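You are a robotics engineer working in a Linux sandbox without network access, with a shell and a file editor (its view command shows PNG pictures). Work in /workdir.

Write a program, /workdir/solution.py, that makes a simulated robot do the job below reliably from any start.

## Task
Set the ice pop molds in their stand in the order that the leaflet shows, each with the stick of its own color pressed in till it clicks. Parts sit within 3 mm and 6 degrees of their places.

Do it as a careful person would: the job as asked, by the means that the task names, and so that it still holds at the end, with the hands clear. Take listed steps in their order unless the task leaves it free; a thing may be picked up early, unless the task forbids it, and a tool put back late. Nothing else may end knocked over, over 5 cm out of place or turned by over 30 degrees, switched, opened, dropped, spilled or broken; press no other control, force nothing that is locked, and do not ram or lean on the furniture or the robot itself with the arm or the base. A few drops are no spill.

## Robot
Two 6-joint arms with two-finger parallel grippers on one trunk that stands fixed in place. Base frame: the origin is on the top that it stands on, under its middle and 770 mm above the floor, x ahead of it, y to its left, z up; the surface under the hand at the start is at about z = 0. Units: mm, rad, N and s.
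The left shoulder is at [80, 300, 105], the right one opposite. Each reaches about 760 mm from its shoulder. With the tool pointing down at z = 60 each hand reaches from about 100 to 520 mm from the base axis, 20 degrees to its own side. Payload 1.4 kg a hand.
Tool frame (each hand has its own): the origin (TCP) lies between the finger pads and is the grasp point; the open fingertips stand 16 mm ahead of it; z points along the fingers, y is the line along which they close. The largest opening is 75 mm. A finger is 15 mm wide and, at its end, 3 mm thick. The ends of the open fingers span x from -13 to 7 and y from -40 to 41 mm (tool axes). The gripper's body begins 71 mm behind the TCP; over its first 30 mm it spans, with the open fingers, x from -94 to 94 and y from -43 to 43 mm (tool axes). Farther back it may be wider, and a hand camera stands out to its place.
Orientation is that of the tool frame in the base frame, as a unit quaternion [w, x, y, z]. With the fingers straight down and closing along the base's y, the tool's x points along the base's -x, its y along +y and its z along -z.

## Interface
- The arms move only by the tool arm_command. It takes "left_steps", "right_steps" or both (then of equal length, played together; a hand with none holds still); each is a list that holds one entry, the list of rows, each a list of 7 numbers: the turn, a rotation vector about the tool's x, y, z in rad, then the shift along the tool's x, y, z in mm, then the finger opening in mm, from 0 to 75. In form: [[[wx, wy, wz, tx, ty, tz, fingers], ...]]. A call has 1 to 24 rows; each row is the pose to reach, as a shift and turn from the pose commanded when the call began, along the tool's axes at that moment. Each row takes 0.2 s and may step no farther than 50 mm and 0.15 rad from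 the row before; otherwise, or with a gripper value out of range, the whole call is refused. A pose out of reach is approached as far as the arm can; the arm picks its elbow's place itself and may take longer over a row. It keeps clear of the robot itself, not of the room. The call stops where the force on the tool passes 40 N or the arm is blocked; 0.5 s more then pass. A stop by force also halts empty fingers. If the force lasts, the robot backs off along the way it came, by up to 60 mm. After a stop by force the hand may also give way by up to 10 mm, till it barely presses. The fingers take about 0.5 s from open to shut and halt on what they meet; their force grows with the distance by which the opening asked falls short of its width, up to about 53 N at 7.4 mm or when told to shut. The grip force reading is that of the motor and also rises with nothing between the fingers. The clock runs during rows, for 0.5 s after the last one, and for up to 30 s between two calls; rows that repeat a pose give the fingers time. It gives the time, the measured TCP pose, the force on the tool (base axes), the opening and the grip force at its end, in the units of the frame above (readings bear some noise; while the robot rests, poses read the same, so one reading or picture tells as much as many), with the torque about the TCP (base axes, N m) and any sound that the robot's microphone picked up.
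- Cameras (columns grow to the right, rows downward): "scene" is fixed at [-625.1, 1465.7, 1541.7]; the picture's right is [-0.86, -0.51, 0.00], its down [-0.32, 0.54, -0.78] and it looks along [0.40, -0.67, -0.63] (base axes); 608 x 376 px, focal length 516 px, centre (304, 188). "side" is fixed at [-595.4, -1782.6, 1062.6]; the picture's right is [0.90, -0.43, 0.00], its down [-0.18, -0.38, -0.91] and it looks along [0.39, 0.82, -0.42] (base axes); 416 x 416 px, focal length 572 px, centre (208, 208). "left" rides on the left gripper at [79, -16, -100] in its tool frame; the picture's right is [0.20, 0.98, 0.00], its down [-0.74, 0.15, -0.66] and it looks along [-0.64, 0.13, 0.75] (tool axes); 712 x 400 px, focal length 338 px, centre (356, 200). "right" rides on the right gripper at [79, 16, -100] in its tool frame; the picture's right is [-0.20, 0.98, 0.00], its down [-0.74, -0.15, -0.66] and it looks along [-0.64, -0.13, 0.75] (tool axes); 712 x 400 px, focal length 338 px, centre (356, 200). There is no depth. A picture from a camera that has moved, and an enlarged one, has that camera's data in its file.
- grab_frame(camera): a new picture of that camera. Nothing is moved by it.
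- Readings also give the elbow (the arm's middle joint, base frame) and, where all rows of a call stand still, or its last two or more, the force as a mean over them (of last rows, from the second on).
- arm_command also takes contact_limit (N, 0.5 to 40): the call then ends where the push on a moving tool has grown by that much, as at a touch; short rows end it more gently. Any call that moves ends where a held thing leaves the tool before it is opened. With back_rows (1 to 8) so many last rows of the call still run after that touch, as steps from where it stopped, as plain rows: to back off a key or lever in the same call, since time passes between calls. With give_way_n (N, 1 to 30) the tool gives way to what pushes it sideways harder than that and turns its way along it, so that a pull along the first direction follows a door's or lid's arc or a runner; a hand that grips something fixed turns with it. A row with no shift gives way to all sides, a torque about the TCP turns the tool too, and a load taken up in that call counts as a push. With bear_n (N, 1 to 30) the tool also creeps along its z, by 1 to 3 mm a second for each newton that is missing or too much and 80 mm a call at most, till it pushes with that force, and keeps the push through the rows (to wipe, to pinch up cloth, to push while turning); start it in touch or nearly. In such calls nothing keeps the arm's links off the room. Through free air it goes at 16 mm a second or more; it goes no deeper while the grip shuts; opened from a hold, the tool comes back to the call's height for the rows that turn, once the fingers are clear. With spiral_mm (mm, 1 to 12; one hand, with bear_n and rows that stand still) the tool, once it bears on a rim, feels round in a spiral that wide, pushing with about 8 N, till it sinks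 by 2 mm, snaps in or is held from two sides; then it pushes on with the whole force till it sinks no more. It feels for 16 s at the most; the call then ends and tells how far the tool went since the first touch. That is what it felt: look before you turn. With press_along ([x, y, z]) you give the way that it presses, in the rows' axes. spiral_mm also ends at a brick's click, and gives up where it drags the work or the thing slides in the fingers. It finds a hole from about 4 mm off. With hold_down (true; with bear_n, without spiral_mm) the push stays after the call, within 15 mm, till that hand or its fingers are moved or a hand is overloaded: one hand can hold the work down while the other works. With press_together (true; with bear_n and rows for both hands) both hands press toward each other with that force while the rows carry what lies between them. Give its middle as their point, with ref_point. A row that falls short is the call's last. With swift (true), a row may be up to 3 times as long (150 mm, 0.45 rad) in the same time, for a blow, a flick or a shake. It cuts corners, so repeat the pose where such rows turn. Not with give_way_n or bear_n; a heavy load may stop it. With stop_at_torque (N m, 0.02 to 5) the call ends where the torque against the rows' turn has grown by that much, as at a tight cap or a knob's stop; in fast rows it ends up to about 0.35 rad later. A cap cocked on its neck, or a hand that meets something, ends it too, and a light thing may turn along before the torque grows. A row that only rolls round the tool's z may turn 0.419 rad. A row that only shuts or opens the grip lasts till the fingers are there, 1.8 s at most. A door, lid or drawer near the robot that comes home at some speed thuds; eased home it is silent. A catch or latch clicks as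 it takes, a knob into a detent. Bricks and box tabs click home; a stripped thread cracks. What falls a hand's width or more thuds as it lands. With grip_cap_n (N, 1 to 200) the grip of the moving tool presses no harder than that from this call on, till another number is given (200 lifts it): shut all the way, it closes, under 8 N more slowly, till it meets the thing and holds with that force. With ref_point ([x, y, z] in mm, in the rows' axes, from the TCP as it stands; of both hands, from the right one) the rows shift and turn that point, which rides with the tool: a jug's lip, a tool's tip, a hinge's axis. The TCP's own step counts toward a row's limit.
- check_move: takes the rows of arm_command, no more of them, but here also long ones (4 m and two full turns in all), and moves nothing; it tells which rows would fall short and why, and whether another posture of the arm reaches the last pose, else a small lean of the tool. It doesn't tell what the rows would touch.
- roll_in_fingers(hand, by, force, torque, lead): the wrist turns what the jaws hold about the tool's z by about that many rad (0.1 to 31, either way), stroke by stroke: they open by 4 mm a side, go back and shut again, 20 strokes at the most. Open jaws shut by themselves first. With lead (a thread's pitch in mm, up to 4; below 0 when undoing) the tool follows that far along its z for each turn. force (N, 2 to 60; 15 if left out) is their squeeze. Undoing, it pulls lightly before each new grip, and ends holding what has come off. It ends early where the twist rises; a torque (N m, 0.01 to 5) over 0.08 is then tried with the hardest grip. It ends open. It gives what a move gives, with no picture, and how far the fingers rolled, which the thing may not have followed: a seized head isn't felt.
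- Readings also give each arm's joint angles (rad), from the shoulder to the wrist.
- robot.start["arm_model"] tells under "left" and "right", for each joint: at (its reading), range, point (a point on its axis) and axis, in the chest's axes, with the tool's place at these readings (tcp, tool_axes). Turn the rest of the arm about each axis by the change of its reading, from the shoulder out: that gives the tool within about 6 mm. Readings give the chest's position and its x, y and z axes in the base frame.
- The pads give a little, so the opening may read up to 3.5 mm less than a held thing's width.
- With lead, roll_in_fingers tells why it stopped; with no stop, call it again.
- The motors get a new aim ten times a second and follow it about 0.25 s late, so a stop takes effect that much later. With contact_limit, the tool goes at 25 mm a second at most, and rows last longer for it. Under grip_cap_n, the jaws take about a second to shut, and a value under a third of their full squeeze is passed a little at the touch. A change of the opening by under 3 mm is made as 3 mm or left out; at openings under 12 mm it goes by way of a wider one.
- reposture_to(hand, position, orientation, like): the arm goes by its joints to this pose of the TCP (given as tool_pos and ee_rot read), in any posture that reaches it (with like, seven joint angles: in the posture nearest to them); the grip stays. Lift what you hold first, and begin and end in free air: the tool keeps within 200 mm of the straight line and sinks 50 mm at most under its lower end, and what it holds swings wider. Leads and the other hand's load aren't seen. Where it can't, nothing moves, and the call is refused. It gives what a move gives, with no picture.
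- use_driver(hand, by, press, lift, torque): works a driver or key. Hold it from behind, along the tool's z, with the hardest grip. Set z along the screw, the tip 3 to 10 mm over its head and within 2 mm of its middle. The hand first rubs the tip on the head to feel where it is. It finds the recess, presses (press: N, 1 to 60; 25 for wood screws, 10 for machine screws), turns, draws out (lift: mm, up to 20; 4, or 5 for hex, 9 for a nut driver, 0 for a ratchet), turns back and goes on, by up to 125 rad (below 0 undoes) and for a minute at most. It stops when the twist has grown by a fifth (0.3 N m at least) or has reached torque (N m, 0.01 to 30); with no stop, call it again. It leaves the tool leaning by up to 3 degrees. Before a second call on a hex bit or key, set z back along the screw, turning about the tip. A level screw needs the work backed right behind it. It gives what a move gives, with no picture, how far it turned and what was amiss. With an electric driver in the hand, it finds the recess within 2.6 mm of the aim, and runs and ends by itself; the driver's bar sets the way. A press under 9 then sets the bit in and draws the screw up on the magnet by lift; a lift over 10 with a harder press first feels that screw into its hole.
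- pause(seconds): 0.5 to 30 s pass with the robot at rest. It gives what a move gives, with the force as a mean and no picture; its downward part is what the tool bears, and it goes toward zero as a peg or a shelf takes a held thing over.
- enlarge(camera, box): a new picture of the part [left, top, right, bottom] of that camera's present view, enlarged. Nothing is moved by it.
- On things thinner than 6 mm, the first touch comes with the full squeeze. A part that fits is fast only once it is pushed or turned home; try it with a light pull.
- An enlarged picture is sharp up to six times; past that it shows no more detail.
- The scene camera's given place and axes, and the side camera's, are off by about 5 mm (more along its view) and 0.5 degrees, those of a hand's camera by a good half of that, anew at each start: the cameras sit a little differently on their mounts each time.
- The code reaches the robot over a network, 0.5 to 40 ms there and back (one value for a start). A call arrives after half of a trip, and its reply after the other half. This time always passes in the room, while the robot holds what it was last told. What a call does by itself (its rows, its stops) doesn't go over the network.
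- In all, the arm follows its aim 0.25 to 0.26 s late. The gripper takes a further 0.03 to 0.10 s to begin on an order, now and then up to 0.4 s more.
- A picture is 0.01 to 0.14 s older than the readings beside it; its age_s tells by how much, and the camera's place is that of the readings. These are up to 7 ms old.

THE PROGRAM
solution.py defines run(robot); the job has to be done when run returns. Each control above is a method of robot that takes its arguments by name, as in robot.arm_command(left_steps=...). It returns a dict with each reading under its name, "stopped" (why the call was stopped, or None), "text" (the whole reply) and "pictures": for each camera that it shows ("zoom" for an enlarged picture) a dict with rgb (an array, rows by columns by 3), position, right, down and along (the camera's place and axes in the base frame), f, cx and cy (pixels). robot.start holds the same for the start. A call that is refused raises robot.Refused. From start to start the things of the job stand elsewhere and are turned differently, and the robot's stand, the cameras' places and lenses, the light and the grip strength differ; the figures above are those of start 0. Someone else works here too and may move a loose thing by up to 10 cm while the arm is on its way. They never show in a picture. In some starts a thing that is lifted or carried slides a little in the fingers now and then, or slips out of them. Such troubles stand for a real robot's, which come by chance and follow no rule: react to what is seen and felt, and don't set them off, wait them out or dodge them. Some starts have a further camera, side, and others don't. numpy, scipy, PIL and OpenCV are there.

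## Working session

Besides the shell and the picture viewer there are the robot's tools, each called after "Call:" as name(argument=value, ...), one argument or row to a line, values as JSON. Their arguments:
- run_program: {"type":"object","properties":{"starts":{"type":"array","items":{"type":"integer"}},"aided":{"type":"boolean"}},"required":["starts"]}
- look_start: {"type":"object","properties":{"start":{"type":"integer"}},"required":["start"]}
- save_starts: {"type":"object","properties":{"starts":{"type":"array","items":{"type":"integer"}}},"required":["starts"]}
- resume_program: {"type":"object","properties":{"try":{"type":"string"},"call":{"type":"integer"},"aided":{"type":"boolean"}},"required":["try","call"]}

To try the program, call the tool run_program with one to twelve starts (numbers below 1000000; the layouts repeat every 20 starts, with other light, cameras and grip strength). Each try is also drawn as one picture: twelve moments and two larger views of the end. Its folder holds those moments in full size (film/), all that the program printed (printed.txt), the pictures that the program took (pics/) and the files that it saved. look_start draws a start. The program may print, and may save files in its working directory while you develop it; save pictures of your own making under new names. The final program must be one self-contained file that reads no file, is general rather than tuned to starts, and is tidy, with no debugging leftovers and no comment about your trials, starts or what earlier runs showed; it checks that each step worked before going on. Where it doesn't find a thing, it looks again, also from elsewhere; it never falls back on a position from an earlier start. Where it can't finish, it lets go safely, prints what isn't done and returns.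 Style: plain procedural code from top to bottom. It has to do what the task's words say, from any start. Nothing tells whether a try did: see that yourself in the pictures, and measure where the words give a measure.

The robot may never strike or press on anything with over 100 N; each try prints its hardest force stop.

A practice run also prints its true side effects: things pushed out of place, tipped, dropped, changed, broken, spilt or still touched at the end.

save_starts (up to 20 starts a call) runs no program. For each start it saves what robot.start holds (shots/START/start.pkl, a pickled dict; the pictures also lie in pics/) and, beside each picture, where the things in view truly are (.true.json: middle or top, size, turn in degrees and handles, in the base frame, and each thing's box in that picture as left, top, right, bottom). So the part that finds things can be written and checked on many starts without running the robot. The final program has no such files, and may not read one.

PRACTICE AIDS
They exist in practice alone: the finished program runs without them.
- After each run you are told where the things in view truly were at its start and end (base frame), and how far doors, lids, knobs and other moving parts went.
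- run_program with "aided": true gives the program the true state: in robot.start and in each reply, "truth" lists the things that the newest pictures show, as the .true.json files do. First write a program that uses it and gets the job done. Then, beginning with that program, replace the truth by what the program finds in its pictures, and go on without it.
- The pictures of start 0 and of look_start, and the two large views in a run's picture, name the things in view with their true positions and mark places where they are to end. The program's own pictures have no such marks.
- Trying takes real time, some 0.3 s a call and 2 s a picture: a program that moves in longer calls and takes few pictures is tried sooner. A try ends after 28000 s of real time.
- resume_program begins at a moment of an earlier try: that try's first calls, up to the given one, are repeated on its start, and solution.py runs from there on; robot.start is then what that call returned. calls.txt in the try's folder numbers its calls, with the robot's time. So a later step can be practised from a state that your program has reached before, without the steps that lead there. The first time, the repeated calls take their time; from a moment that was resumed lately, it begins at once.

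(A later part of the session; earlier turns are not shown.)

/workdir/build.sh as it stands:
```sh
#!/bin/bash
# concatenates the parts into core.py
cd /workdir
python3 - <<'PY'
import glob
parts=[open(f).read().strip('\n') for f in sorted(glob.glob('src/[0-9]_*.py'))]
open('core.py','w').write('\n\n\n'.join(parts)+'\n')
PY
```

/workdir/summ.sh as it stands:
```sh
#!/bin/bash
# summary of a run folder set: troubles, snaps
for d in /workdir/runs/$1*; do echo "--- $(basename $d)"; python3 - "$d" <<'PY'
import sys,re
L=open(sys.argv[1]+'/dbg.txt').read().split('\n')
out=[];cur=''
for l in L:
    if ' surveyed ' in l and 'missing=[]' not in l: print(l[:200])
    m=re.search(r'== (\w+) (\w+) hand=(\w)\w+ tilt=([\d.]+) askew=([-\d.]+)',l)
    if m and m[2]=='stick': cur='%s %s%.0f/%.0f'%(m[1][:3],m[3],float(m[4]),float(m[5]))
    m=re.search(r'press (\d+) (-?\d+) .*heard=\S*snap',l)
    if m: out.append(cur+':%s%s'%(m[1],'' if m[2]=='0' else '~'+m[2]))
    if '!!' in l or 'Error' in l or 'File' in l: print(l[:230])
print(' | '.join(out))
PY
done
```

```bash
        seat = (mold if mold[:3, 0] @ seat[:3, 0] > 0 else mold @ HALF_TURN) @ shift(0, 0, TRAY)
    return seat


def remember_seated(job, name):
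    if name[1] == "mold":
        remember_on(job, name, seat_of(job, name), "stand", spread_of(0.4, 0.1, 0.2, 0.7))
    else:
        remember_on(job, name, seat_of(job, name), twin_of(name), spread_of(0.7, 0.5, 0.7, 1.5))


def in_seat(job, name, frame, up, across):
    """Whether a part at this pose stands no farther than that from its seat."""
    offset = inverse(seat_of(job, name)) @ frame
    return offset[2, 3] < up and np.linalg.norm(offset[:2, 3]) < across and lean_of(offset) < 30


def grips(kind):
    """Ways to hold a part, the best first: tool poses in its frame, and the width held."""
    height, pad = GRIP_POINTS[kind]
    found = []
    for askew, cost in ASKEW[kind].items():
        for tilt in TILTS:
            for heading in (askew, askew + 180):
                rotation = pointing((0, 0, 0), heading, tilt)[:3, :3]
                found.append(SimpleNamespace(
                    pose=pose(rotation, height * UP - rotation @ pad),
                    width=np.ptp(SHAPES[kind][0] @ rotation[:, 1]),
                    cost=cost + max(tilt - 20, min(4 * (20 - tilt), 70 - tilt / 2))))
    return sorted(found, key=lambda grip: grip.cost)


def has_room(job, arm, tool, opening, ignored=None, room=0.05):
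    """Whether the hand, opened this far, fits at a pose and the arm gets there."""
    return (tool[2, 2] < -0.35 and carried(tool, BODY_SKIN)[:, 2].min() > MAT_Z + 5
            and reach(arm, tool, room) is not None
            and clearance(job, carried(tool, hand_points(opening)), ignored) > 2)


def can_take(job, arm, grip, frame, ignored=None):
    tool = frame @ grip.pose
    return (has_room(job, arm, tool, grip.width + 20, ignored)
            and has_room(job, arm, hover(tool), grip.width + 20, ignored)
            and robot_agrees(job, arm, raised(arm, tool, tool[2, 3] + 110), shift(0, 0, -8) @ tool))


def hover(tool):
    return shift(0, 0, 36) @ tool @ shift(0, 0, -14)


def seat_grips(job, name, room):
    """The arms, grips and half turns of the part with which it can be seated."""
    seat = shift(0, 0, 8) @ seat_of(job, name)
    for grip in grips(name[1]):
        for arm in nearest_arms(job, job.things[name][:3, 3]):
            for flip in (np.eye(4), HALF_TURN):
                tool = seat @ flip @ grip.pose
                if has_room(job, arm, tool, grip.width + 9, name, room):
                    yield arm, grip, flip


def plan_seating(job, name):
    """An arm and a grip that suit the part both where it is and at its seat, or None."""
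    for room in (0.3, 0.18, 0.05) if name[1] == "stick" else (0.05,):
        for arm, grip, flip in seat_grips(job, name, room):
            if can_take(job, arm, grip, job.things[name]) and robot_agrees(
                    job, arm, seat_of(job, name) @ flip @ grip.pose):
                return arm, grip, flip
    return None


def resting_poses(job, name):
    """Poses in which a part could be put down on the mat, clear of all else."""
    skin, stand = PART_SKINS[name[1]], job.things["stand"]
    spots = [carried(stand, (x, y, 0)) for x in (-105, -130) for y in range(-120, 121, 60)]
    spots += [carried(stand, (x, y, 0)) for x in (-70, -10, 50) for y in (-360, -290, 220, 290, 360)]
    spots.sort(key=lambda spot: np.linalg.norm(spot - job.things[name][:3, 3]))
    attitudes = [turn([0, 92 * DEG, 0]), turn([92 * DEG, 0, 0])]
    for attitude in [np.eye(3)] + attitudes if name[1] == "mold" else attitudes[:1]:
        for spot in spots:
            for heading in np.arange(0, 360, 30) * DEG:
                rotation = turn(heading * UP) @ attitude
                frame = pose(rotation, spot - rotation @ MIDDLE)
                frame[2, 3] += MAT_Z - carried(frame, skin)[:, 2].min()
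                if clearance(job, carried(shift(0, 0, 12) @ frame, skin), name) > 10:
                    yield frame


def plan_turning(job, name):
    """An arm, a grip and a pose to put the part down in, from which it can then be seated."""
    first = [(arm, grip) for grip in grips(name[1]) for arm in job.arms.values()
             if has_room(job, arm, job.things[name] @ grip.pose, grip.width + 20)]
    second = list(seat_grips(job, name, 0.1))
    for frame in resting_poses(job, name) if first else ():
        if any(has_room(job, arm, frame @ grip.pose, grip.width + 20, name, 0.15)
               and can_take(job, arm, grip, frame, name) for arm, grip, _ in second):
            for target in (frame, frame @ HALF_TURN):
                for arm, grip in list(first):
                    if can_take(job, arm, grip, target, name):
                        if can_take(job, arm, grip, job.things[name]):
                            return arm, grip, target
                        first = [other for other in first if other[1] is not grip]
    raise Trouble("no grip suits it")


# ---------------------------------------------------------------- taking and placing parts

SQUEEZE = {"mold": 18, "stick": 200}
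STIFFNESS = np.array([80.0, 80, 80, 10, 10, 10])  # N m per rad


def check_part(job, arm, name):
    view = look(job, arm)
    DBG(job, arm, 'check', view=view, seen=view.seen.get(name), err=terr(job, name))
    share, count = view.seen.get(name, (0, 0))
    before = {other: frame[:3, 3] for other, frame in job.things.items()}
    if count > 12 and share < 0.45:
        forget(job, name)
    update_parts(job, arm, view)
    if any(other not in job.things or np.linalg.norm(job.things[other][:3, 3] - place) > 6
           for other, place in before.items()):
        raise Trouble("something is not where it was")


def pick(job, arm, name, grip):
    def goal():
        return job.things[name] @ grip.pose

    take_turn(job, arm)
    arm.opening = grip.width + 20
    travel(job, arm, raised(arm, hover(goal())))
    check_part(job, arm, name)
    if not move(job, arm, shift(0, 0, 25) @ goal(), goal(), step=15):
        forget(job, name)
        raise Trouble("the hand was stopped")
    check_part(job, arm, name)
    settle(job, arm, goal(), 1.2)
    set_fingers(job, arm, 0, grip_cap_n=SQUEEZE[name[1]])
    frame = job.things[name]
    forget(job, name)
    if abs(finger_gap(job, arm) - grip.width) > 4.5:
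        set_fingers(job, arm, grip.width + 20)
        raise Trouble("the fingers missed it")
    arm.held = SimpleNamespace(name=name, width=grip.width, source=frame, snaps=job.snaps,
                               pose=inverse(tool_now(job, arm)) @ frame, flip=np.eye(4))


def lift(job, arm, height):
    if not move(job, arm, raised(arm, shift(0, 0, height) @ tool_now(job, arm)), step=14):
        raise Trouble("the lift was stopped")


def let_go(job, arm, extra):
    """Open by extra and draw the hand straight up."""
    held, arm.held = arm.held, None
    job.last_seen[held.name] = carried(tool_now(job, arm) @ held.pose, MIDDLE)
    set_fingers(job, arm, held.width + extra)
    lift(job, arm, 42)


def put_down(job, arm, target):
    goal = target @ inverse(arm.held.pose)
    travel(job, arm, raised(arm, shift(0, 0, 42) @ goal))
    settle(job, arm, raised(arm, shift(0, 0, 40) @ goal), 1.2)
    move(job, arm, shift(0, 0, 2) @ goal, step=10)
    let_go(job, arm, 15)


def look_at_load(job, arm):
    """See whether the part has slid in the fingers, and update the map from the same picture."""
    view, held = take_view(job, arm), arm.held
    mold = held.name[0], "mold"
    twin = part_hulls(view, view.camera, mold, job.things[mold]) if mold in job.things else ()
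    from_hand = [SimpleNamespace(**{**vars(view), "camera": view.mount})]

    def edges_in(view, frame, span):
        return part_edges(job, view, view.camera, held.name, frame, span, view.fingers, twin, True)

    share, frame = fit_body(from_hand, held.pose, spread_of(0.4, 0.4, 0.3, 0.3), edges_in, (4, 3, 3))
    best = max(share + 0.1, 0.6), held.pose
    slid = np.diag(np.array([3, 0.7, 3, DEG, 5 * DEG, DEG]) ** 2)
    slid[3:, 3:] += np.outer(held.pose[:3, 2], held.pose[:3, 2]) * (4 * DEG) ** 2
    for swing in (0, -12, 12, -25, 25):
        if best[0] < 0.9:
            start = turned_about(held.pose, 5 * UP, (0, swing * DEG, 0))
            fit = fit_body(from_hand, start, slid, edges_in, WIDE[2:])
            best = max(best, fit, key=lambda fit: fit[0])
    DBG(job, arm, 'held', view=view, tight=share, best=best[0], change=gap(held.pose, best[1]) * [1, 1, 1, 57, 57, 57])
    held.pose = best[1]
    paint(view.hidden, part_hulls(view, view.mount, held.name, held.pose, True), 4)
    track(job, arm, view)
    DBG(job, arm, 'inhand', err=terr(job, held.name, arm), stand=view.seen.get('stand'), mold=view.seen.get(mold), support=stand_support(job, view))
    return view


def stand_support(job, view):
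    """The share of the outlines of the stand and of the parts in it that the view bears out."""
    seen = [view.seen[name] for name in ["stand", *job.done] if name in view.seen]
    return sum(share * count for share, count in seen) / max(sum(count for _, count in seen), 40)


def over_seat(job, arm, height, twist=0):
    """The tool pose that holds the part this far above its seat, leaned about the mouth."""
    seat = seat_of(job, arm.held.name) @ arm.held.flip @ pose(turn(twist * DEG * UP))
    mouth = carried(seat, (0, 0, -MOUTH[arm.held.name[1]]))
    goal = lean_to_reach(arm, seat @ shift(0, 0, height) @ inverse(arm.held.pose), mouth, 24)
    if goal is None:
        raise Trouble("its seat is out of reach")
    return goal


def height_over_seat(job, arm):
    return (inverse(seat_of(job, arm.held.name)) @ tool_now(job, arm) @ arm.held.pose)[2, 3]


def enter_seat(job, arm, last, enough):
    """Carry the part over its seat and lower it to last above it, or at least to enough."""
    kind = arm.held.name[1]
    depth = LENGTH[kind] - MOUTH[kind]
    for _ in range(4):
        travel(job, arm, raised(arm, backed(over_seat(job, arm, depth + 24), 45)))
        if stand_support(job, look_at_load(job, arm)) < 0.45:
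            DBG(job, arm, '!! stand doubted')
            search_stand(job, arm)
            continue
        travel(job, arm, over_seat(job, arm, depth + 20))
        settle(job, arm, over_seat(job, arm, depth + 6), 1.2)
        move(job, arm, over_seat(job, arm, depth - 14), step=12)
        DBG(job, arm, 'entered', h=height_over_seat(job, arm) - depth, err=terr(job, arm.held.name, arm))
        if height_over_seat(job, arm) < depth - 4:
            move(job, arm, *[over_seat(job, arm, height)
                             for height in np.linspace(depth - 24, last, 5)], step=12)
        DBG(job, arm, 'lowered', h=height_over_seat(job, arm), err=terr(job, arm.held.name, arm))
        if height_over_seat(job, arm) > last + 4:
            relax(job, arm)
        if height_over_seat(job, arm) < enough:
            return
        lift(job, arm, depth + 24 - height_over_seat(job, arm))
    raise Trouble("it does not go in")


def bearing(job, arm, height, force, twist=0):
    """Joint aims that push the stick down: each soft joint is aimed beyond by what it will give."""
    angles = reach(arm, over_seat(job, arm, height, twist))
    tool, axes, points = chain(arm, angles)
    spot = carried(tool @ arm.held.pose, (0, 0, -TRAY))
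    return angles + np.cross(axes, spot - points) @ -UP * force / 1000 / STIFFNESS


def clicked(job, arm):
    return job.snaps > arm.held.snaps


def press(job, arm, force):
    """Push the stick on by up to 10 mm and twist it a little if it is down; gives the way made."""
    height = max(height_over_seat(job, arm), 0)
    first, last = bearing(job, arm, height, 0), bearing(job, arm, max(height - 10, 0), force)
    went = run_path(job, arm, [*np.linspace(first, last, 8), last])
    DBG(job, arm, 'press %d 0' % force, h0=height, h=height_over_seat(job, arm), F=job.reply[arm.hand + '_force'], heard=job.reply.get('heard'), stop=job.reply['stopped'], truth=tru(job.reply, arm.held.name))
    for twist in (2, 4, 6, 1, -2, -4, -6, -1) if height < 3 and force > 20 else ():
        if went and not clicked(job, arm):
            went = run_path(job, arm, [bearing(job, arm, 0, force, twist)], arm.aim)
            DBG(job, arm, 'press %d %d' % (force, twist), h=height_over_seat(job, arm), F=job.reply[arm.hand + '_force'], heard=job.reply.get('heard'), stop=job.reply['stopped'], truth=tru(job.reply, arm.held.name))
    relax(job, arm)
    return height - max(height_over_seat(job, arm), 0)


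def press_till_click(job, arm, strongest):
    if height_over_seat(job, arm) < 20 and not clicked(job, arm):
        move(job, arm, over_seat(job, arm, 0), step=5)
        relax(job, arm)
    force = 10
    while not clicked(job, arm):
        if force > strongest:
            raise Trouble("it does not click")
        low = height_over_seat(job, arm) < 3
        way = press(job, arm, force)
        if low or (way < 4 and height_over_seat(job, arm) > 3):
            force += 6


def check_seat(job, arm, name):
    """See from close by, and if need be from farther back, that the part is at its seat."""
    remember_seated(job, name)
    for back in (0, 30, 30):
        if back:
            travel(job, arm, raised(arm, backed(tool_now(job, arm), back)))
        view = look(job, arm)
        DBG(job, arm, 'seated', view=view, seen=view.seen.get(name), err=terr(job, name))
        if confirmed(view, name, 15):
            return
    forget(job, name)
    raise Trouble("it is not seen at its seat")


def seat_part(job, name, attempt):
    plan = plan_seating(job, name)
    if plan is None:
        arm, grip, target = plan_turning(job, name)
        DBG(job, arm, '!! turning %s %s' % name, hand=arm.hand, grip=fmt(grip.pose), target=fmt(target))
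        pick(job, arm, name, grip)
        lift(job, arm, 42)
        put_down(job, arm, target)
        return
    arm, grip, flip = plan
    DBG(job, arm, '== %s %s' % name, hand=arm.hand, tilt=180 - lean_of(grip.pose), askew=yaw(grip.pose), width=grip.width)
    pick(job, arm, name, grip)
    arm.held.flip = flip
    if name[1] == "mold":
        lift(job, arm, 42)
        enter_seat(job, arm, 8, 15)
        let_go(job, arm, 9)
        check_seat(job, arm, name)
        job.done.add(name)
        return
    if not in_seat(job, name, arm.held.source, 35, 15):
        lift(job, arm, 42)
        enter_seat(job, arm, 9, 32)
        if height_over_seat(job, arm) < 13:
            settle(job, arm, over_seat(job, arm, 8))
    press_till_click(job, arm, 28 + 6 * min(attempt, 2))
    job.done.add(name)
    let_go(job, arm, 20)
    check_seat(job, arm, name)


# ---------------------------------------------------------------- the job

def get_clear(job):
    """After trouble, put back what a hand still holds, unless that is in its seat, and go up."""
    for arm in job.arms.values():
        if not arm.parked:
            relax(job, arm)
            if arm.held is not None:
                frame = tool_now(job, arm) @ arm.held.pose
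                if "stand" in job.things and in_seat(job, arm.held.name, frame, 50, 25):
                    let_go(job, arm, 15)
                else:
                    put_down(job, arm, arm.held.source)
            if tool_now(job, arm)[2, 3] < 180:
                lift(job, arm, 180 - tool_now(job, arm)[2, 3])


def attempted(step, job, *details):
    """Run a step; after trouble, bring the hands to safety and give False."""
    try:
        step(job, *details)
        return True
    except Trouble as trouble:
        DBG(job, None, '!! %s %s: %s' % (step.__name__, details[:1] if step is not survey else '', trouble), stop=str(job.reply['stopped'])[:70], truth=details and isinstance(details[0], tuple) and tru(job.reply, details[0]))
        if step is not get_clear:
            attempted(get_clear, job)
        return False


def prepare(job):
    """Find each hand camera's place, map the table and read the leaflet."""
    for hand, arm in job.arms.items():
        known = calibrate_mount(arm, job.reply_start["pictures"][hand], finger_gap(job, arm))
        for x in (380, 300, 220):
            if x == 380 or not known:
                move(job, arm, pointing((x, 300 * arm.side, 195), 0, 25))
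                known = known or calibrate_mount(
                    arm, job.robot.grab_frame(camera=hand)["pictures"][hand], finger_gap(job, arm))
        arm.parked = True
    for lookouts in (LOOKOUTS, BYWAYS + LOOKOUTS):
        for arm in job.arms.values() if "stand" not in job.things or not job.readings else ():
            take_turn(job, arm)
            survey(job, arm, lookouts)
    job.rails = [frame for name, frame in job.things.items() if name[1] == "stick"]


def do_part(job, name):
    for attempt in range(7):
        for other in [other for other in NAMES[1:] if other not in job.things]:
            if other in job.done:
                remember_seated(job, other)
            elif other == name or other not in job.lost:
                if other not in job.things and not attempted(search, job, other):
                    if other == name and other in job.lost:
                        return
                    job.lost.add(other)
        if name[1] == "mold" and name in job.things and in_seat(job, name, job.things[name], 3, 3):
            job.done.add(name)
        if name in job.things and name not in job.done:
            attempted(seat_part, job, name, attempt)
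        if name in job.done:
            return


def work(job):
    job.reply_start, job.lost = job.robot.start, set()
    prepare(job)
    job.order = list(max(set(job.readings), key=job.readings.count))
    DBG(job, None, 'surveyed', missing=[n for n in NAMES if n not in job.things], readings=len(job.readings), kinds=len(set(job.readings)))
    for kind, way in (("mold", -1), ("stick", 1)):
        for row in (job.order[:4], job.order[4:]):
            for colour in row[::way]:
                if kind == "mold" or (colour, "mold") in job.done:
                    do_part(job, (colour, kind))
    for arm in job.arms.values():
        attempted(park, job, arm)
    print('not done:', [n for n in NAMES[1:] if n not in job.done])
EOF
sed -i 's/job.things\[name\].pose if arm/job.things[name] if arm/' devhead.py
sed -i 's/{n:t.pose for n,t in job.things.items()}/dict(job.things)/; s/if arm.held is not None and hasattr/if arm is not None and arm.held is not None and hasattr/' rep.py
sed -i "s/if ' survey ' in l/if ' surveyed ' in l/" summ.sh
./mk.sh; grep -n '\.pose\b' core.py | grep -v 'held.pose\|grip.pose' | head
```

```text
(no output)
```

Call:
run_program(
  starts=[4],
  aided=true,
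)

```text
start 4: the program ran to its end; ended at 1301 s after 3315 calls; force stops 0; side effects: none; picture: runs/027_start4/film.png
truly, at the start (base frame, mm): red ice pop mold middle [315.0, 230.0, 53.0], turned -90.0 degrees; orange ice pop mold middle [237.0, 380.0, 53.0], turned -90.0 degrees; yellow ice pop mold middle [393.0, 305.0, 53.0], turned -90.0 degrees; green ice pop mold middle [237.0, 230.0, 53.0], turned -90.0 degrees; teal ice pop mold middle [315.0, 380.0, 53.0], turned -90.0 degrees; blue ice pop mold middle [393.0, 230.0, 53.0], turned -90.0 degrees; purple ice pop mold middle [237.0, 305.0, 53.0], turned -90.0 degrees; pink ice pop mold middle [393.0, 380.0, 53.0], turned -90.0 degrees; red ice pop stick middle [237.0, -360.0, 66.0], turned -90.0 degrees; orange ice pop stick middle [393.0, -285.0, 66.0], turned -90.0 degrees; yellow ice pop stick middle [316.0, -210.0, 66.0], turned -90.0 degrees; green ice pop stick middle [392.0, -360.0, 66.0], turned -90.0 degrees; teal ice pop stick middle [236.0, -210.0, 66.0], turned -90.0 degrees; blue ice pop stick middle [316.0, -360.0, 66.0], turned -90.0 degrees; purple ice pop stick middle [392.0, -210.0, 66.0], turned -90.0 degrees; pink ice pop stick middle [237.0, -285.0, 66.0], turned -90.0 degrees
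truly, at the end (base frame, mm): red ice pop mold middle [356.0, 109.0, 61.0], turned -90.0 degrees; orange ice pop mold middle [355.0, 43.0, 61.0], turned -90.0 degrees; yellow ice pop mold middle [355.0, -24.0, 61.0], turned -90.0 degrees; green ice pop mold middle [354.0, -90.0, 61.0], turned -90.0 degrees; teal ice pop mold middle [294.0, 108.0, 61.0], turned -90.0 degrees; blue ice pop mold middle [294.0, 43.0, 61.0], turned -90.0 degrees; purple ice pop mold middle [294.0, -24.0, 61.0], turned -90.0 degrees; red ice pop stick middle [237.0, -360.0, 66.0], turned -90.0 degrees; orange ice pop stick middle [393.0, -285.0, 66.0], turned -90.0 degrees; yellow ice pop stick middle [355.0, -23.0, 97.0], turned -89.0 degrees; green ice pop stick middle [354.0, -90.0, 96.0], turned -90.0 degrees; teal ice pop stick middle [294.0, 108.0, 97.0], turned -89.0 degrees; blue ice pop stick middle [294.0, 42.0, 97.0], turned -87.0 degrees; purple ice pop stick middle [294.0, -24.0, 96.0], turned -90.0 degrees; pink ice pop stick middle [295.0, -89.0, 96.0], turned -89.0 degrees; water glass middle [445.0, -560.0, 60.0], turned 90.0 degrees
not done: [('red', 'stick'), ('orange', 'stick')]
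```

```bash
cd /workdir; ./summ.sh 027 | cut -c1-170 | awk 'NR<14 || /\|/'; grep -c . runs/027_start4/dbg.txt; grep '!!' runs/027_start4/dbg.txt | cut -d' ' -f3- | cut -c1-80 | sort | uniq -c | sort -rn | head
```

```text
--- 027_start4
27 t36 surveyed missing=[('green', 'mold'), ('red', 'stick'), ('teal', 'stick'), ('pink', 'stick')] readings=5 kinds=1
148 t163 !! seat_part (('red', 'mold'),): something is not where it was stop=None truth=([315.0, 230.0, 53.0], -90.0, 0, [9.0, 97.0])
202 t218 !! seat_part (('purple', 'mold'),): something is not where it was stop=None truth=([237.0, 305.0, 53.0], -90.0, 0, [9.0, 97.0])
552 t395 !! seat_part (('red', 'stick'),): no grip suits it stop=None truth=([237.0, -360.0, 66.0], -90.0, 0, [13.0, 119.0])
739 t440 !! seat_part (('red', 'stick'),): no grip suits it stop=None truth=([237.0, -360.0, 66.0], -90.0, 0, [13.0, 119.0])
925 t485 !! seat_part (('red', 'stick'),): no grip suits it stop=None truth=([237.0, -360.0, 66.0], -90.0, 0, [13.0, 119.0])
1111 t530 !! seat_part (('red', 'stick'),): no grip suits it stop=None truth=([237.0, -360.0, 66.0], -90.0, 0, [13.0, 119.0])
1297 t576 !! seat_part (('red', 'stick'),): no grip suits it stop=None truth=([237.0, -360.0, 66.0], -90.0, 0, [13.0, 119.0])
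1483 t621 !! seat_part (('red', 'stick'),): no grip suits it stop=None truth=([237.0, -360.0, 66.0], -90.0, 0, [13.0, 119.0])
1669 t668 !! seat_part (('red', 'stick'),): no grip suits it stop=None truth=([237.0, -360.0, 66.0], -90.0, 0, [13.0, 119.0])
1876 t715 !! seat_part (('orange', 'stick'),): no grip suits it stop=None truth=([393.0, -285.0, 66.0], -90.0, 0, [13.0, 119.0])
2082 t762 !! seat_part (('orange', 'stick'),): no grip suits it stop=None truth=([393.0, -285.0, 66.0], -90.0, 0, [13.0, 119.0])
yel r25/0:16 | gre r20/0:22 | tea r32/15:16 | blu r25/15:22~4 | pin r20/0:22
234
      7 !! seat_part (('red', 'stick'),): no grip suits it stop=None truth=([237.0, -360
      7 !! seat_part (('orange', 'stick'),): no grip suits it stop=None truth=([393.0, -
      1 !! seat_part (('red', 'mold'),): something is not where it was stop=None truth=(
      1 !! seat_part (('purple', 'mold'),): something is not where it was stop=None trut
```

```bash
cd /workdir && head -32 runs/027_start4/dbg.txt | cut -c1-160; grep -A7 -B3 "not where" runs/027_start4/dbg.txt | cut -c1-160; STOP=27 N=12 python3 rep.py 027_start4 'survey '
```

```text
4 t5 survey n=3
6 t7 survey n=6
8 t9 survey n=7
10 t12 survey n=7
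12 t15 survey n=8
14 t18 survey n=9
17 t23 survey n=12
19 t25 survey n=12
21 t27 survey n=12
23 t30 survey n=13
25 t33 survey n=13
27 t36 survey n=13
27 t36 surveyed missing=[('green', 'mold'), ('red', 'stick'), ('teal', 'stick'), ('pink', 'stick')] readings=5 kinds=1
31 t40 search truth=([237.0, 230.0, 53.0], -90.0, 0, [9.0, 97.0])
34 t42 search truth=([237.0, 230.0, 53.0], -90.0, 0, [9.0, 97.0])
37 t45 close spot=[256.2 217.2  50. ]
40 t50 close spot=[256.2 217.2  50. ]
43 t52 close spot=[256.2 217.2  50. ]
46 t55 search truth=([237.0, -360.0, 66.0], -90.0, 0, [13.0, 119.0])
49 t57 search truth=([237.0, -360.0, 66.0], -90.0, 0, [13.0, 119.0])
52 t59 search truth=([237.0, -360.0, 66.0], -90.0, 0, [13.0, 119.0])
55 t62 search truth=([237.0, -360.0, 66.0], -90.0, 0, [13.0, 119.0])
58 t64 search truth=([237.0, -360.0, 66.0], -90.0, 0, [13.0, 119.0])
61 t67 search truth=([237.0, -360.0, 66.0], -90.0, 0, [13.0, 119.0])
64 t70 search truth=([237.0, -360.0, 66.0], -90.0, 0, [13.0, 119.0])
67 t72 search truth=([237.0, -360.0, 66.0], -90.0, 0, [13.0, 119.0])
71 t79 search truth=([237.0, -360.0, 66.0], -90.0, 0, [13.0, 119.0])
74 t82 search truth=([237.0, -360.0, 66.0], -90.0, 0, [13.0, 119.0])
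77 t85 search truth=([237.0, -360.0, 66.0], -90.0, 0, [13.0, 119.0])
81 t89 search truth=([237.0, -360.0, 66.0], -90.0, 0, [13.0, 119.0])
84 t91 search truth=([237.0, -360.0, 66.0], -90.0, 0, [13.0, 119.0])
86 t91 == green mold hand=left tilt=22.50 askew=0.00 width=49.00
144 t160 seated seen=0.69/45 err=[ 3.  -2.2 -0.1  0.5]
146 t160 == red mold hand=left tilt=20.00 askew=0.00 width=49.00
148 t163 check seen=0.88/80 err=[ 2.  -2.  -0.4 -0. ]
148 t163 !! seat_part (('red', 'mold'),): something is not where it was stop=None truth=([315.0, 230.0, 53.0], -90.0, 0, [9.0, 97.0])
152 t165 == red mold hand=left tilt=20.00 askew=0.00 width=49.00
154 t167 check seen=0.89/81 err=[ 1.9 -2.  -0.5 -0. ]
156 t168 check seen=0.93/133 err=[ 2.  -2.1 -0.6  0. ]
165 t178 held tight=0.99 best=1.09 change=[0. 0. 0. 0. 0. 0.]
165 t178 inhand err=[ 2.1 -1.9 -1.2  0.7] stand=0.98/96 mold=None support=0.93
169 t182 entered h=-12.33 err=[ 2.8 -1.5 -0.6  0.6]
170 t184 lowered h=8.11 err=[ 3.4 -2.  -0.1  0.6]
--
198 t214 seated seen=0.78/46 err=[ 4.2 -1.7 -0.3  0.7]
200 t214 == purple mold hand=left tilt=20.00 askew=0.00 width=49.00
202 t218 check seen=0.94/79 err=[ 0.5 -2.6  0.8 -0.4]
202 t218 !! seat_part (('purple', 'mold'),): something is not where it was stop=None truth=([237.0, 305.0, 53.0], -90.0, 0, [9.0, 97.0])
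207 t222 close spot=[279.6 384.  119. ]
210 t226 close spot=[279.6 384.  119. ]
213 t229 close spot=[279.6 384.  119. ]
216 t232 close spot=[273.2 533.4  50. ]
219 t236 close spot=[273.2 533.4  50. ]
222 t238 close spot=[273.2 533.4  50. ]
225 t241 close spot=[142.3 477.2  50. ]
```

View /workdir/v/a.png

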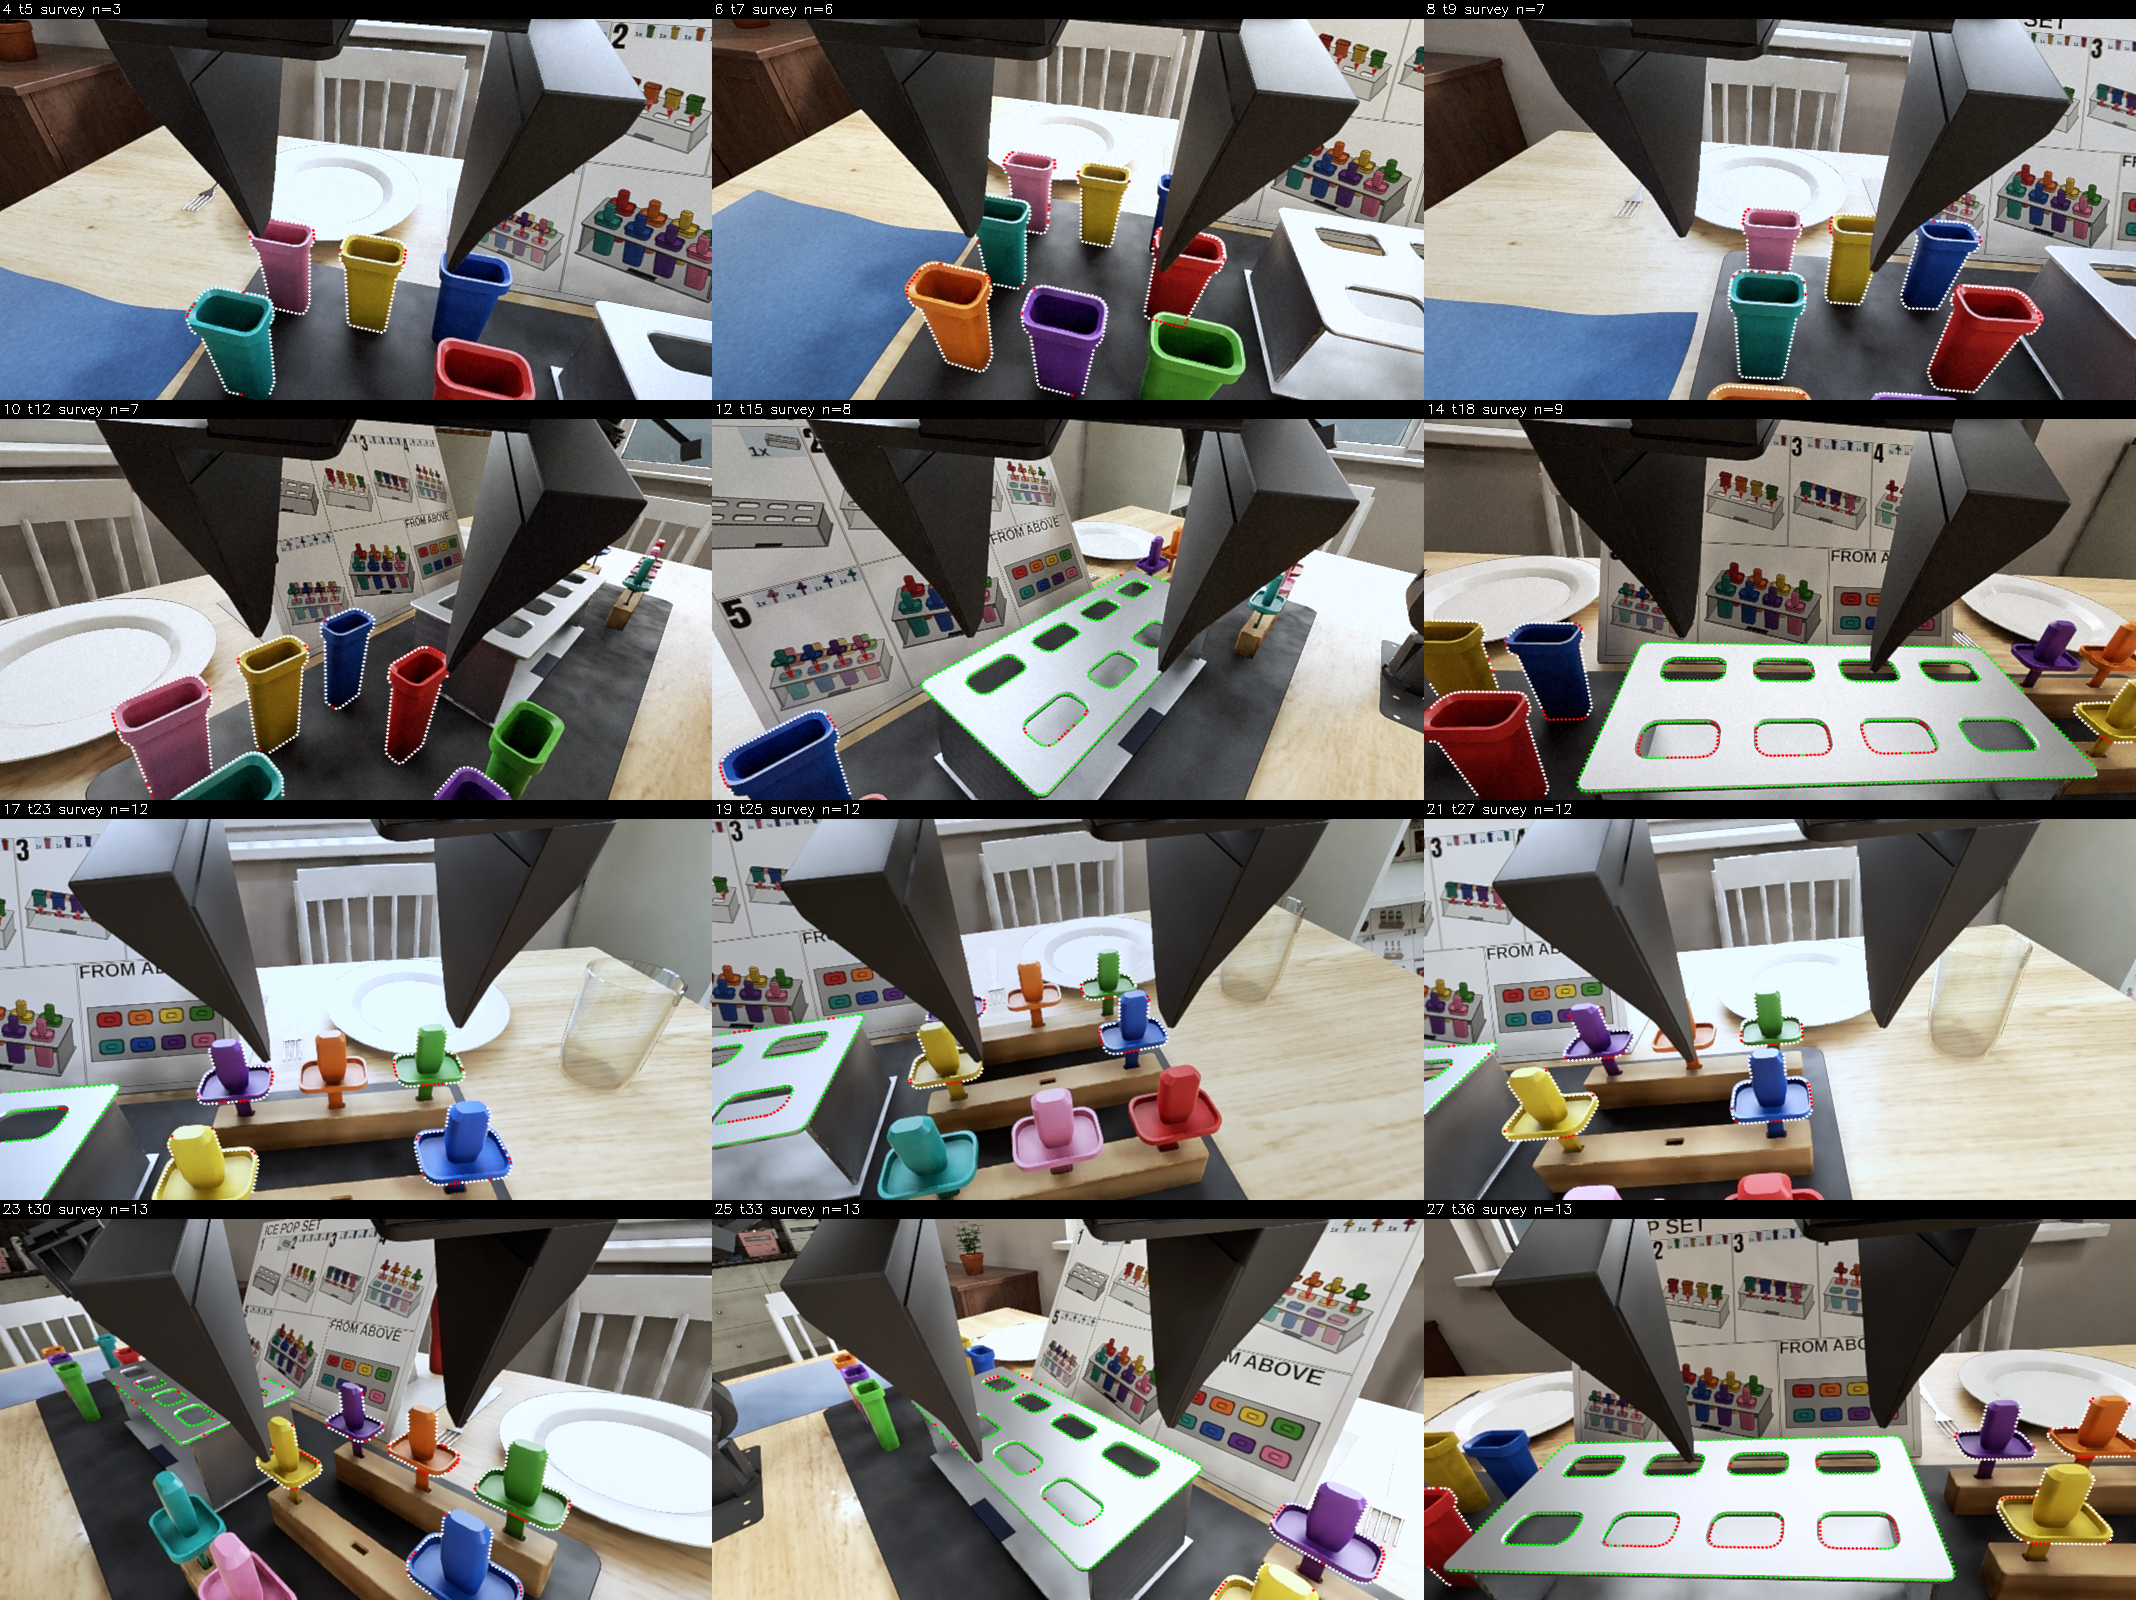

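```bash
cd /workdir && ls && wc -l src/*.py && cat mk.sh devhead.py devtail.py
```

```text
build.sh
calib.py
calib2.py
calib3.py
calls.py
colstat.py
core.py
dbg.py
devhead.py
devtail.py
e1.py
exp1.py
exp_head.py
fing.py
fing2.py
fit_006_start1.pkl
fit_006_start6.pkl
fit_all.pkl
freeze.py
gen_poses.py
h1.pkl
harvest.py
kin.py
lib_motion.py
mk.sh
mont.py
pics
rep.py
runs
shots
solution.py
src
src_v1
src_v2
start0
summ.sh
t1.py
t10.py
t11.py
t12.py
t13.py
t14.py
t15.py
t16.py
t17.py
t18.py
t19.py
t2.py
t20.py
t21.py
t22.py
t23.py
t3.py
t4.py
t5.py
v
vis0.py
  132 src/1_base.py
  134 src/2_arm.py
  283 src/3_see.py
  317 src/4_map.py
  220 src/5_move.py
  164 src/6_survey.py
  419 src/7_handle.py
 1669 total
#!/bin/bash
cd /workdir; ./build.sh; cat core.py devhead.py devtail.py > solution.py; python3 -c "import solution"


# ================================================================ DEV
import pickle as _pickle, traceback as _tb, sys as _sys
np.set_printoptions(precision=1, suppress=True, linewidth=200)
class Rec:
    def __init__(s, robot):
        s._r = robot; s.start = robot.start; s.Refused = robot.Refused; s.log = []
    def __getattr__(s, name):
        f = getattr(s._r, name)
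        def call(**kw):
            try:
                r = f(**kw)
            except s.Refused as e:
                s.log.append((name, kw, ('refused', str(e)))); raise
            c = dict(r)
            if 'pictures' in c:
                c['pictures'] = {k: {a: b for a, b in p.items() if a != 'rgb'} for k, p in c['pictures'].items()}
            s.log.append((name, kw, c))
            return r
        return call
    def save(s):
        _pickle.dump((s.start, s.log), open('log.pkl', 'wb'))
def yaw(T): return (np.degrees(np.arctan2(T[1,0],T[0,0]))+90)%180-90
def fmt(T): return '%s r%s' % (T[:3,3], turn_vector(T[:3,:3])/DEG)
def tru(reply, name):
    t = reply.get('truth') or []
    if isinstance(t, dict): t = t.get('things', [])
    for x in t:
        if x['name'] == '%s ice pop %s' % name: return (x['centre'], x['yaw'], x['tilt'], x['foot_top_z'])
def terr(job, name, arm=None):
    t = tru(job.robot.log[-1][2], name) if not isinstance(job.robot.log[-1][2], tuple) else None
    if t is None or (arm is None and name not in job.things): return None
    T = job.things[name] if arm is None else tool_now(job, arm) @ arm.held.pose
    e = carried(T, (0, 0, -LENGTH[name[1]] / 2)) - t[0]
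    if np.linalg.norm(e) > 8 or t[2] > 10: return '%s TRUE %s' % (e, t)
    return np.r_[e, (yaw(T) - t[1] - 90 + 90) % 180 - 90]
_OUT = []
def DBG(job, arm, tag, view=None, **kw):
    def f(v):
        if isinstance(v, (float, np.floating)): return '%.2f' % v
        if isinstance(v, tuple) and len(v) == 2 and isinstance(v[0], float): return '%.2f/%d' % v
        return str(v)
    line = '%d t%.0f %s %s' % (len(job.robot.log), job.reply['time'], tag, ' '.join('%s=%s' % (k, f(v)) for k, v in kw.items()))
    _OUT.append(line)
    if _HOOK: _HOOK(job, arm, tag, view, line)
_HOOK = None
def run(robot):
    robot = Rec(robot)
    try:
        work(new_job(robot))
    except Exception:
        _OUT.append(_tb.format_exc()[-700:]); print(_OUT[-1][-200:])
    robot.save(); open('dbg.txt', 'w').write('\n'.join(_OUT) + '\n')
```

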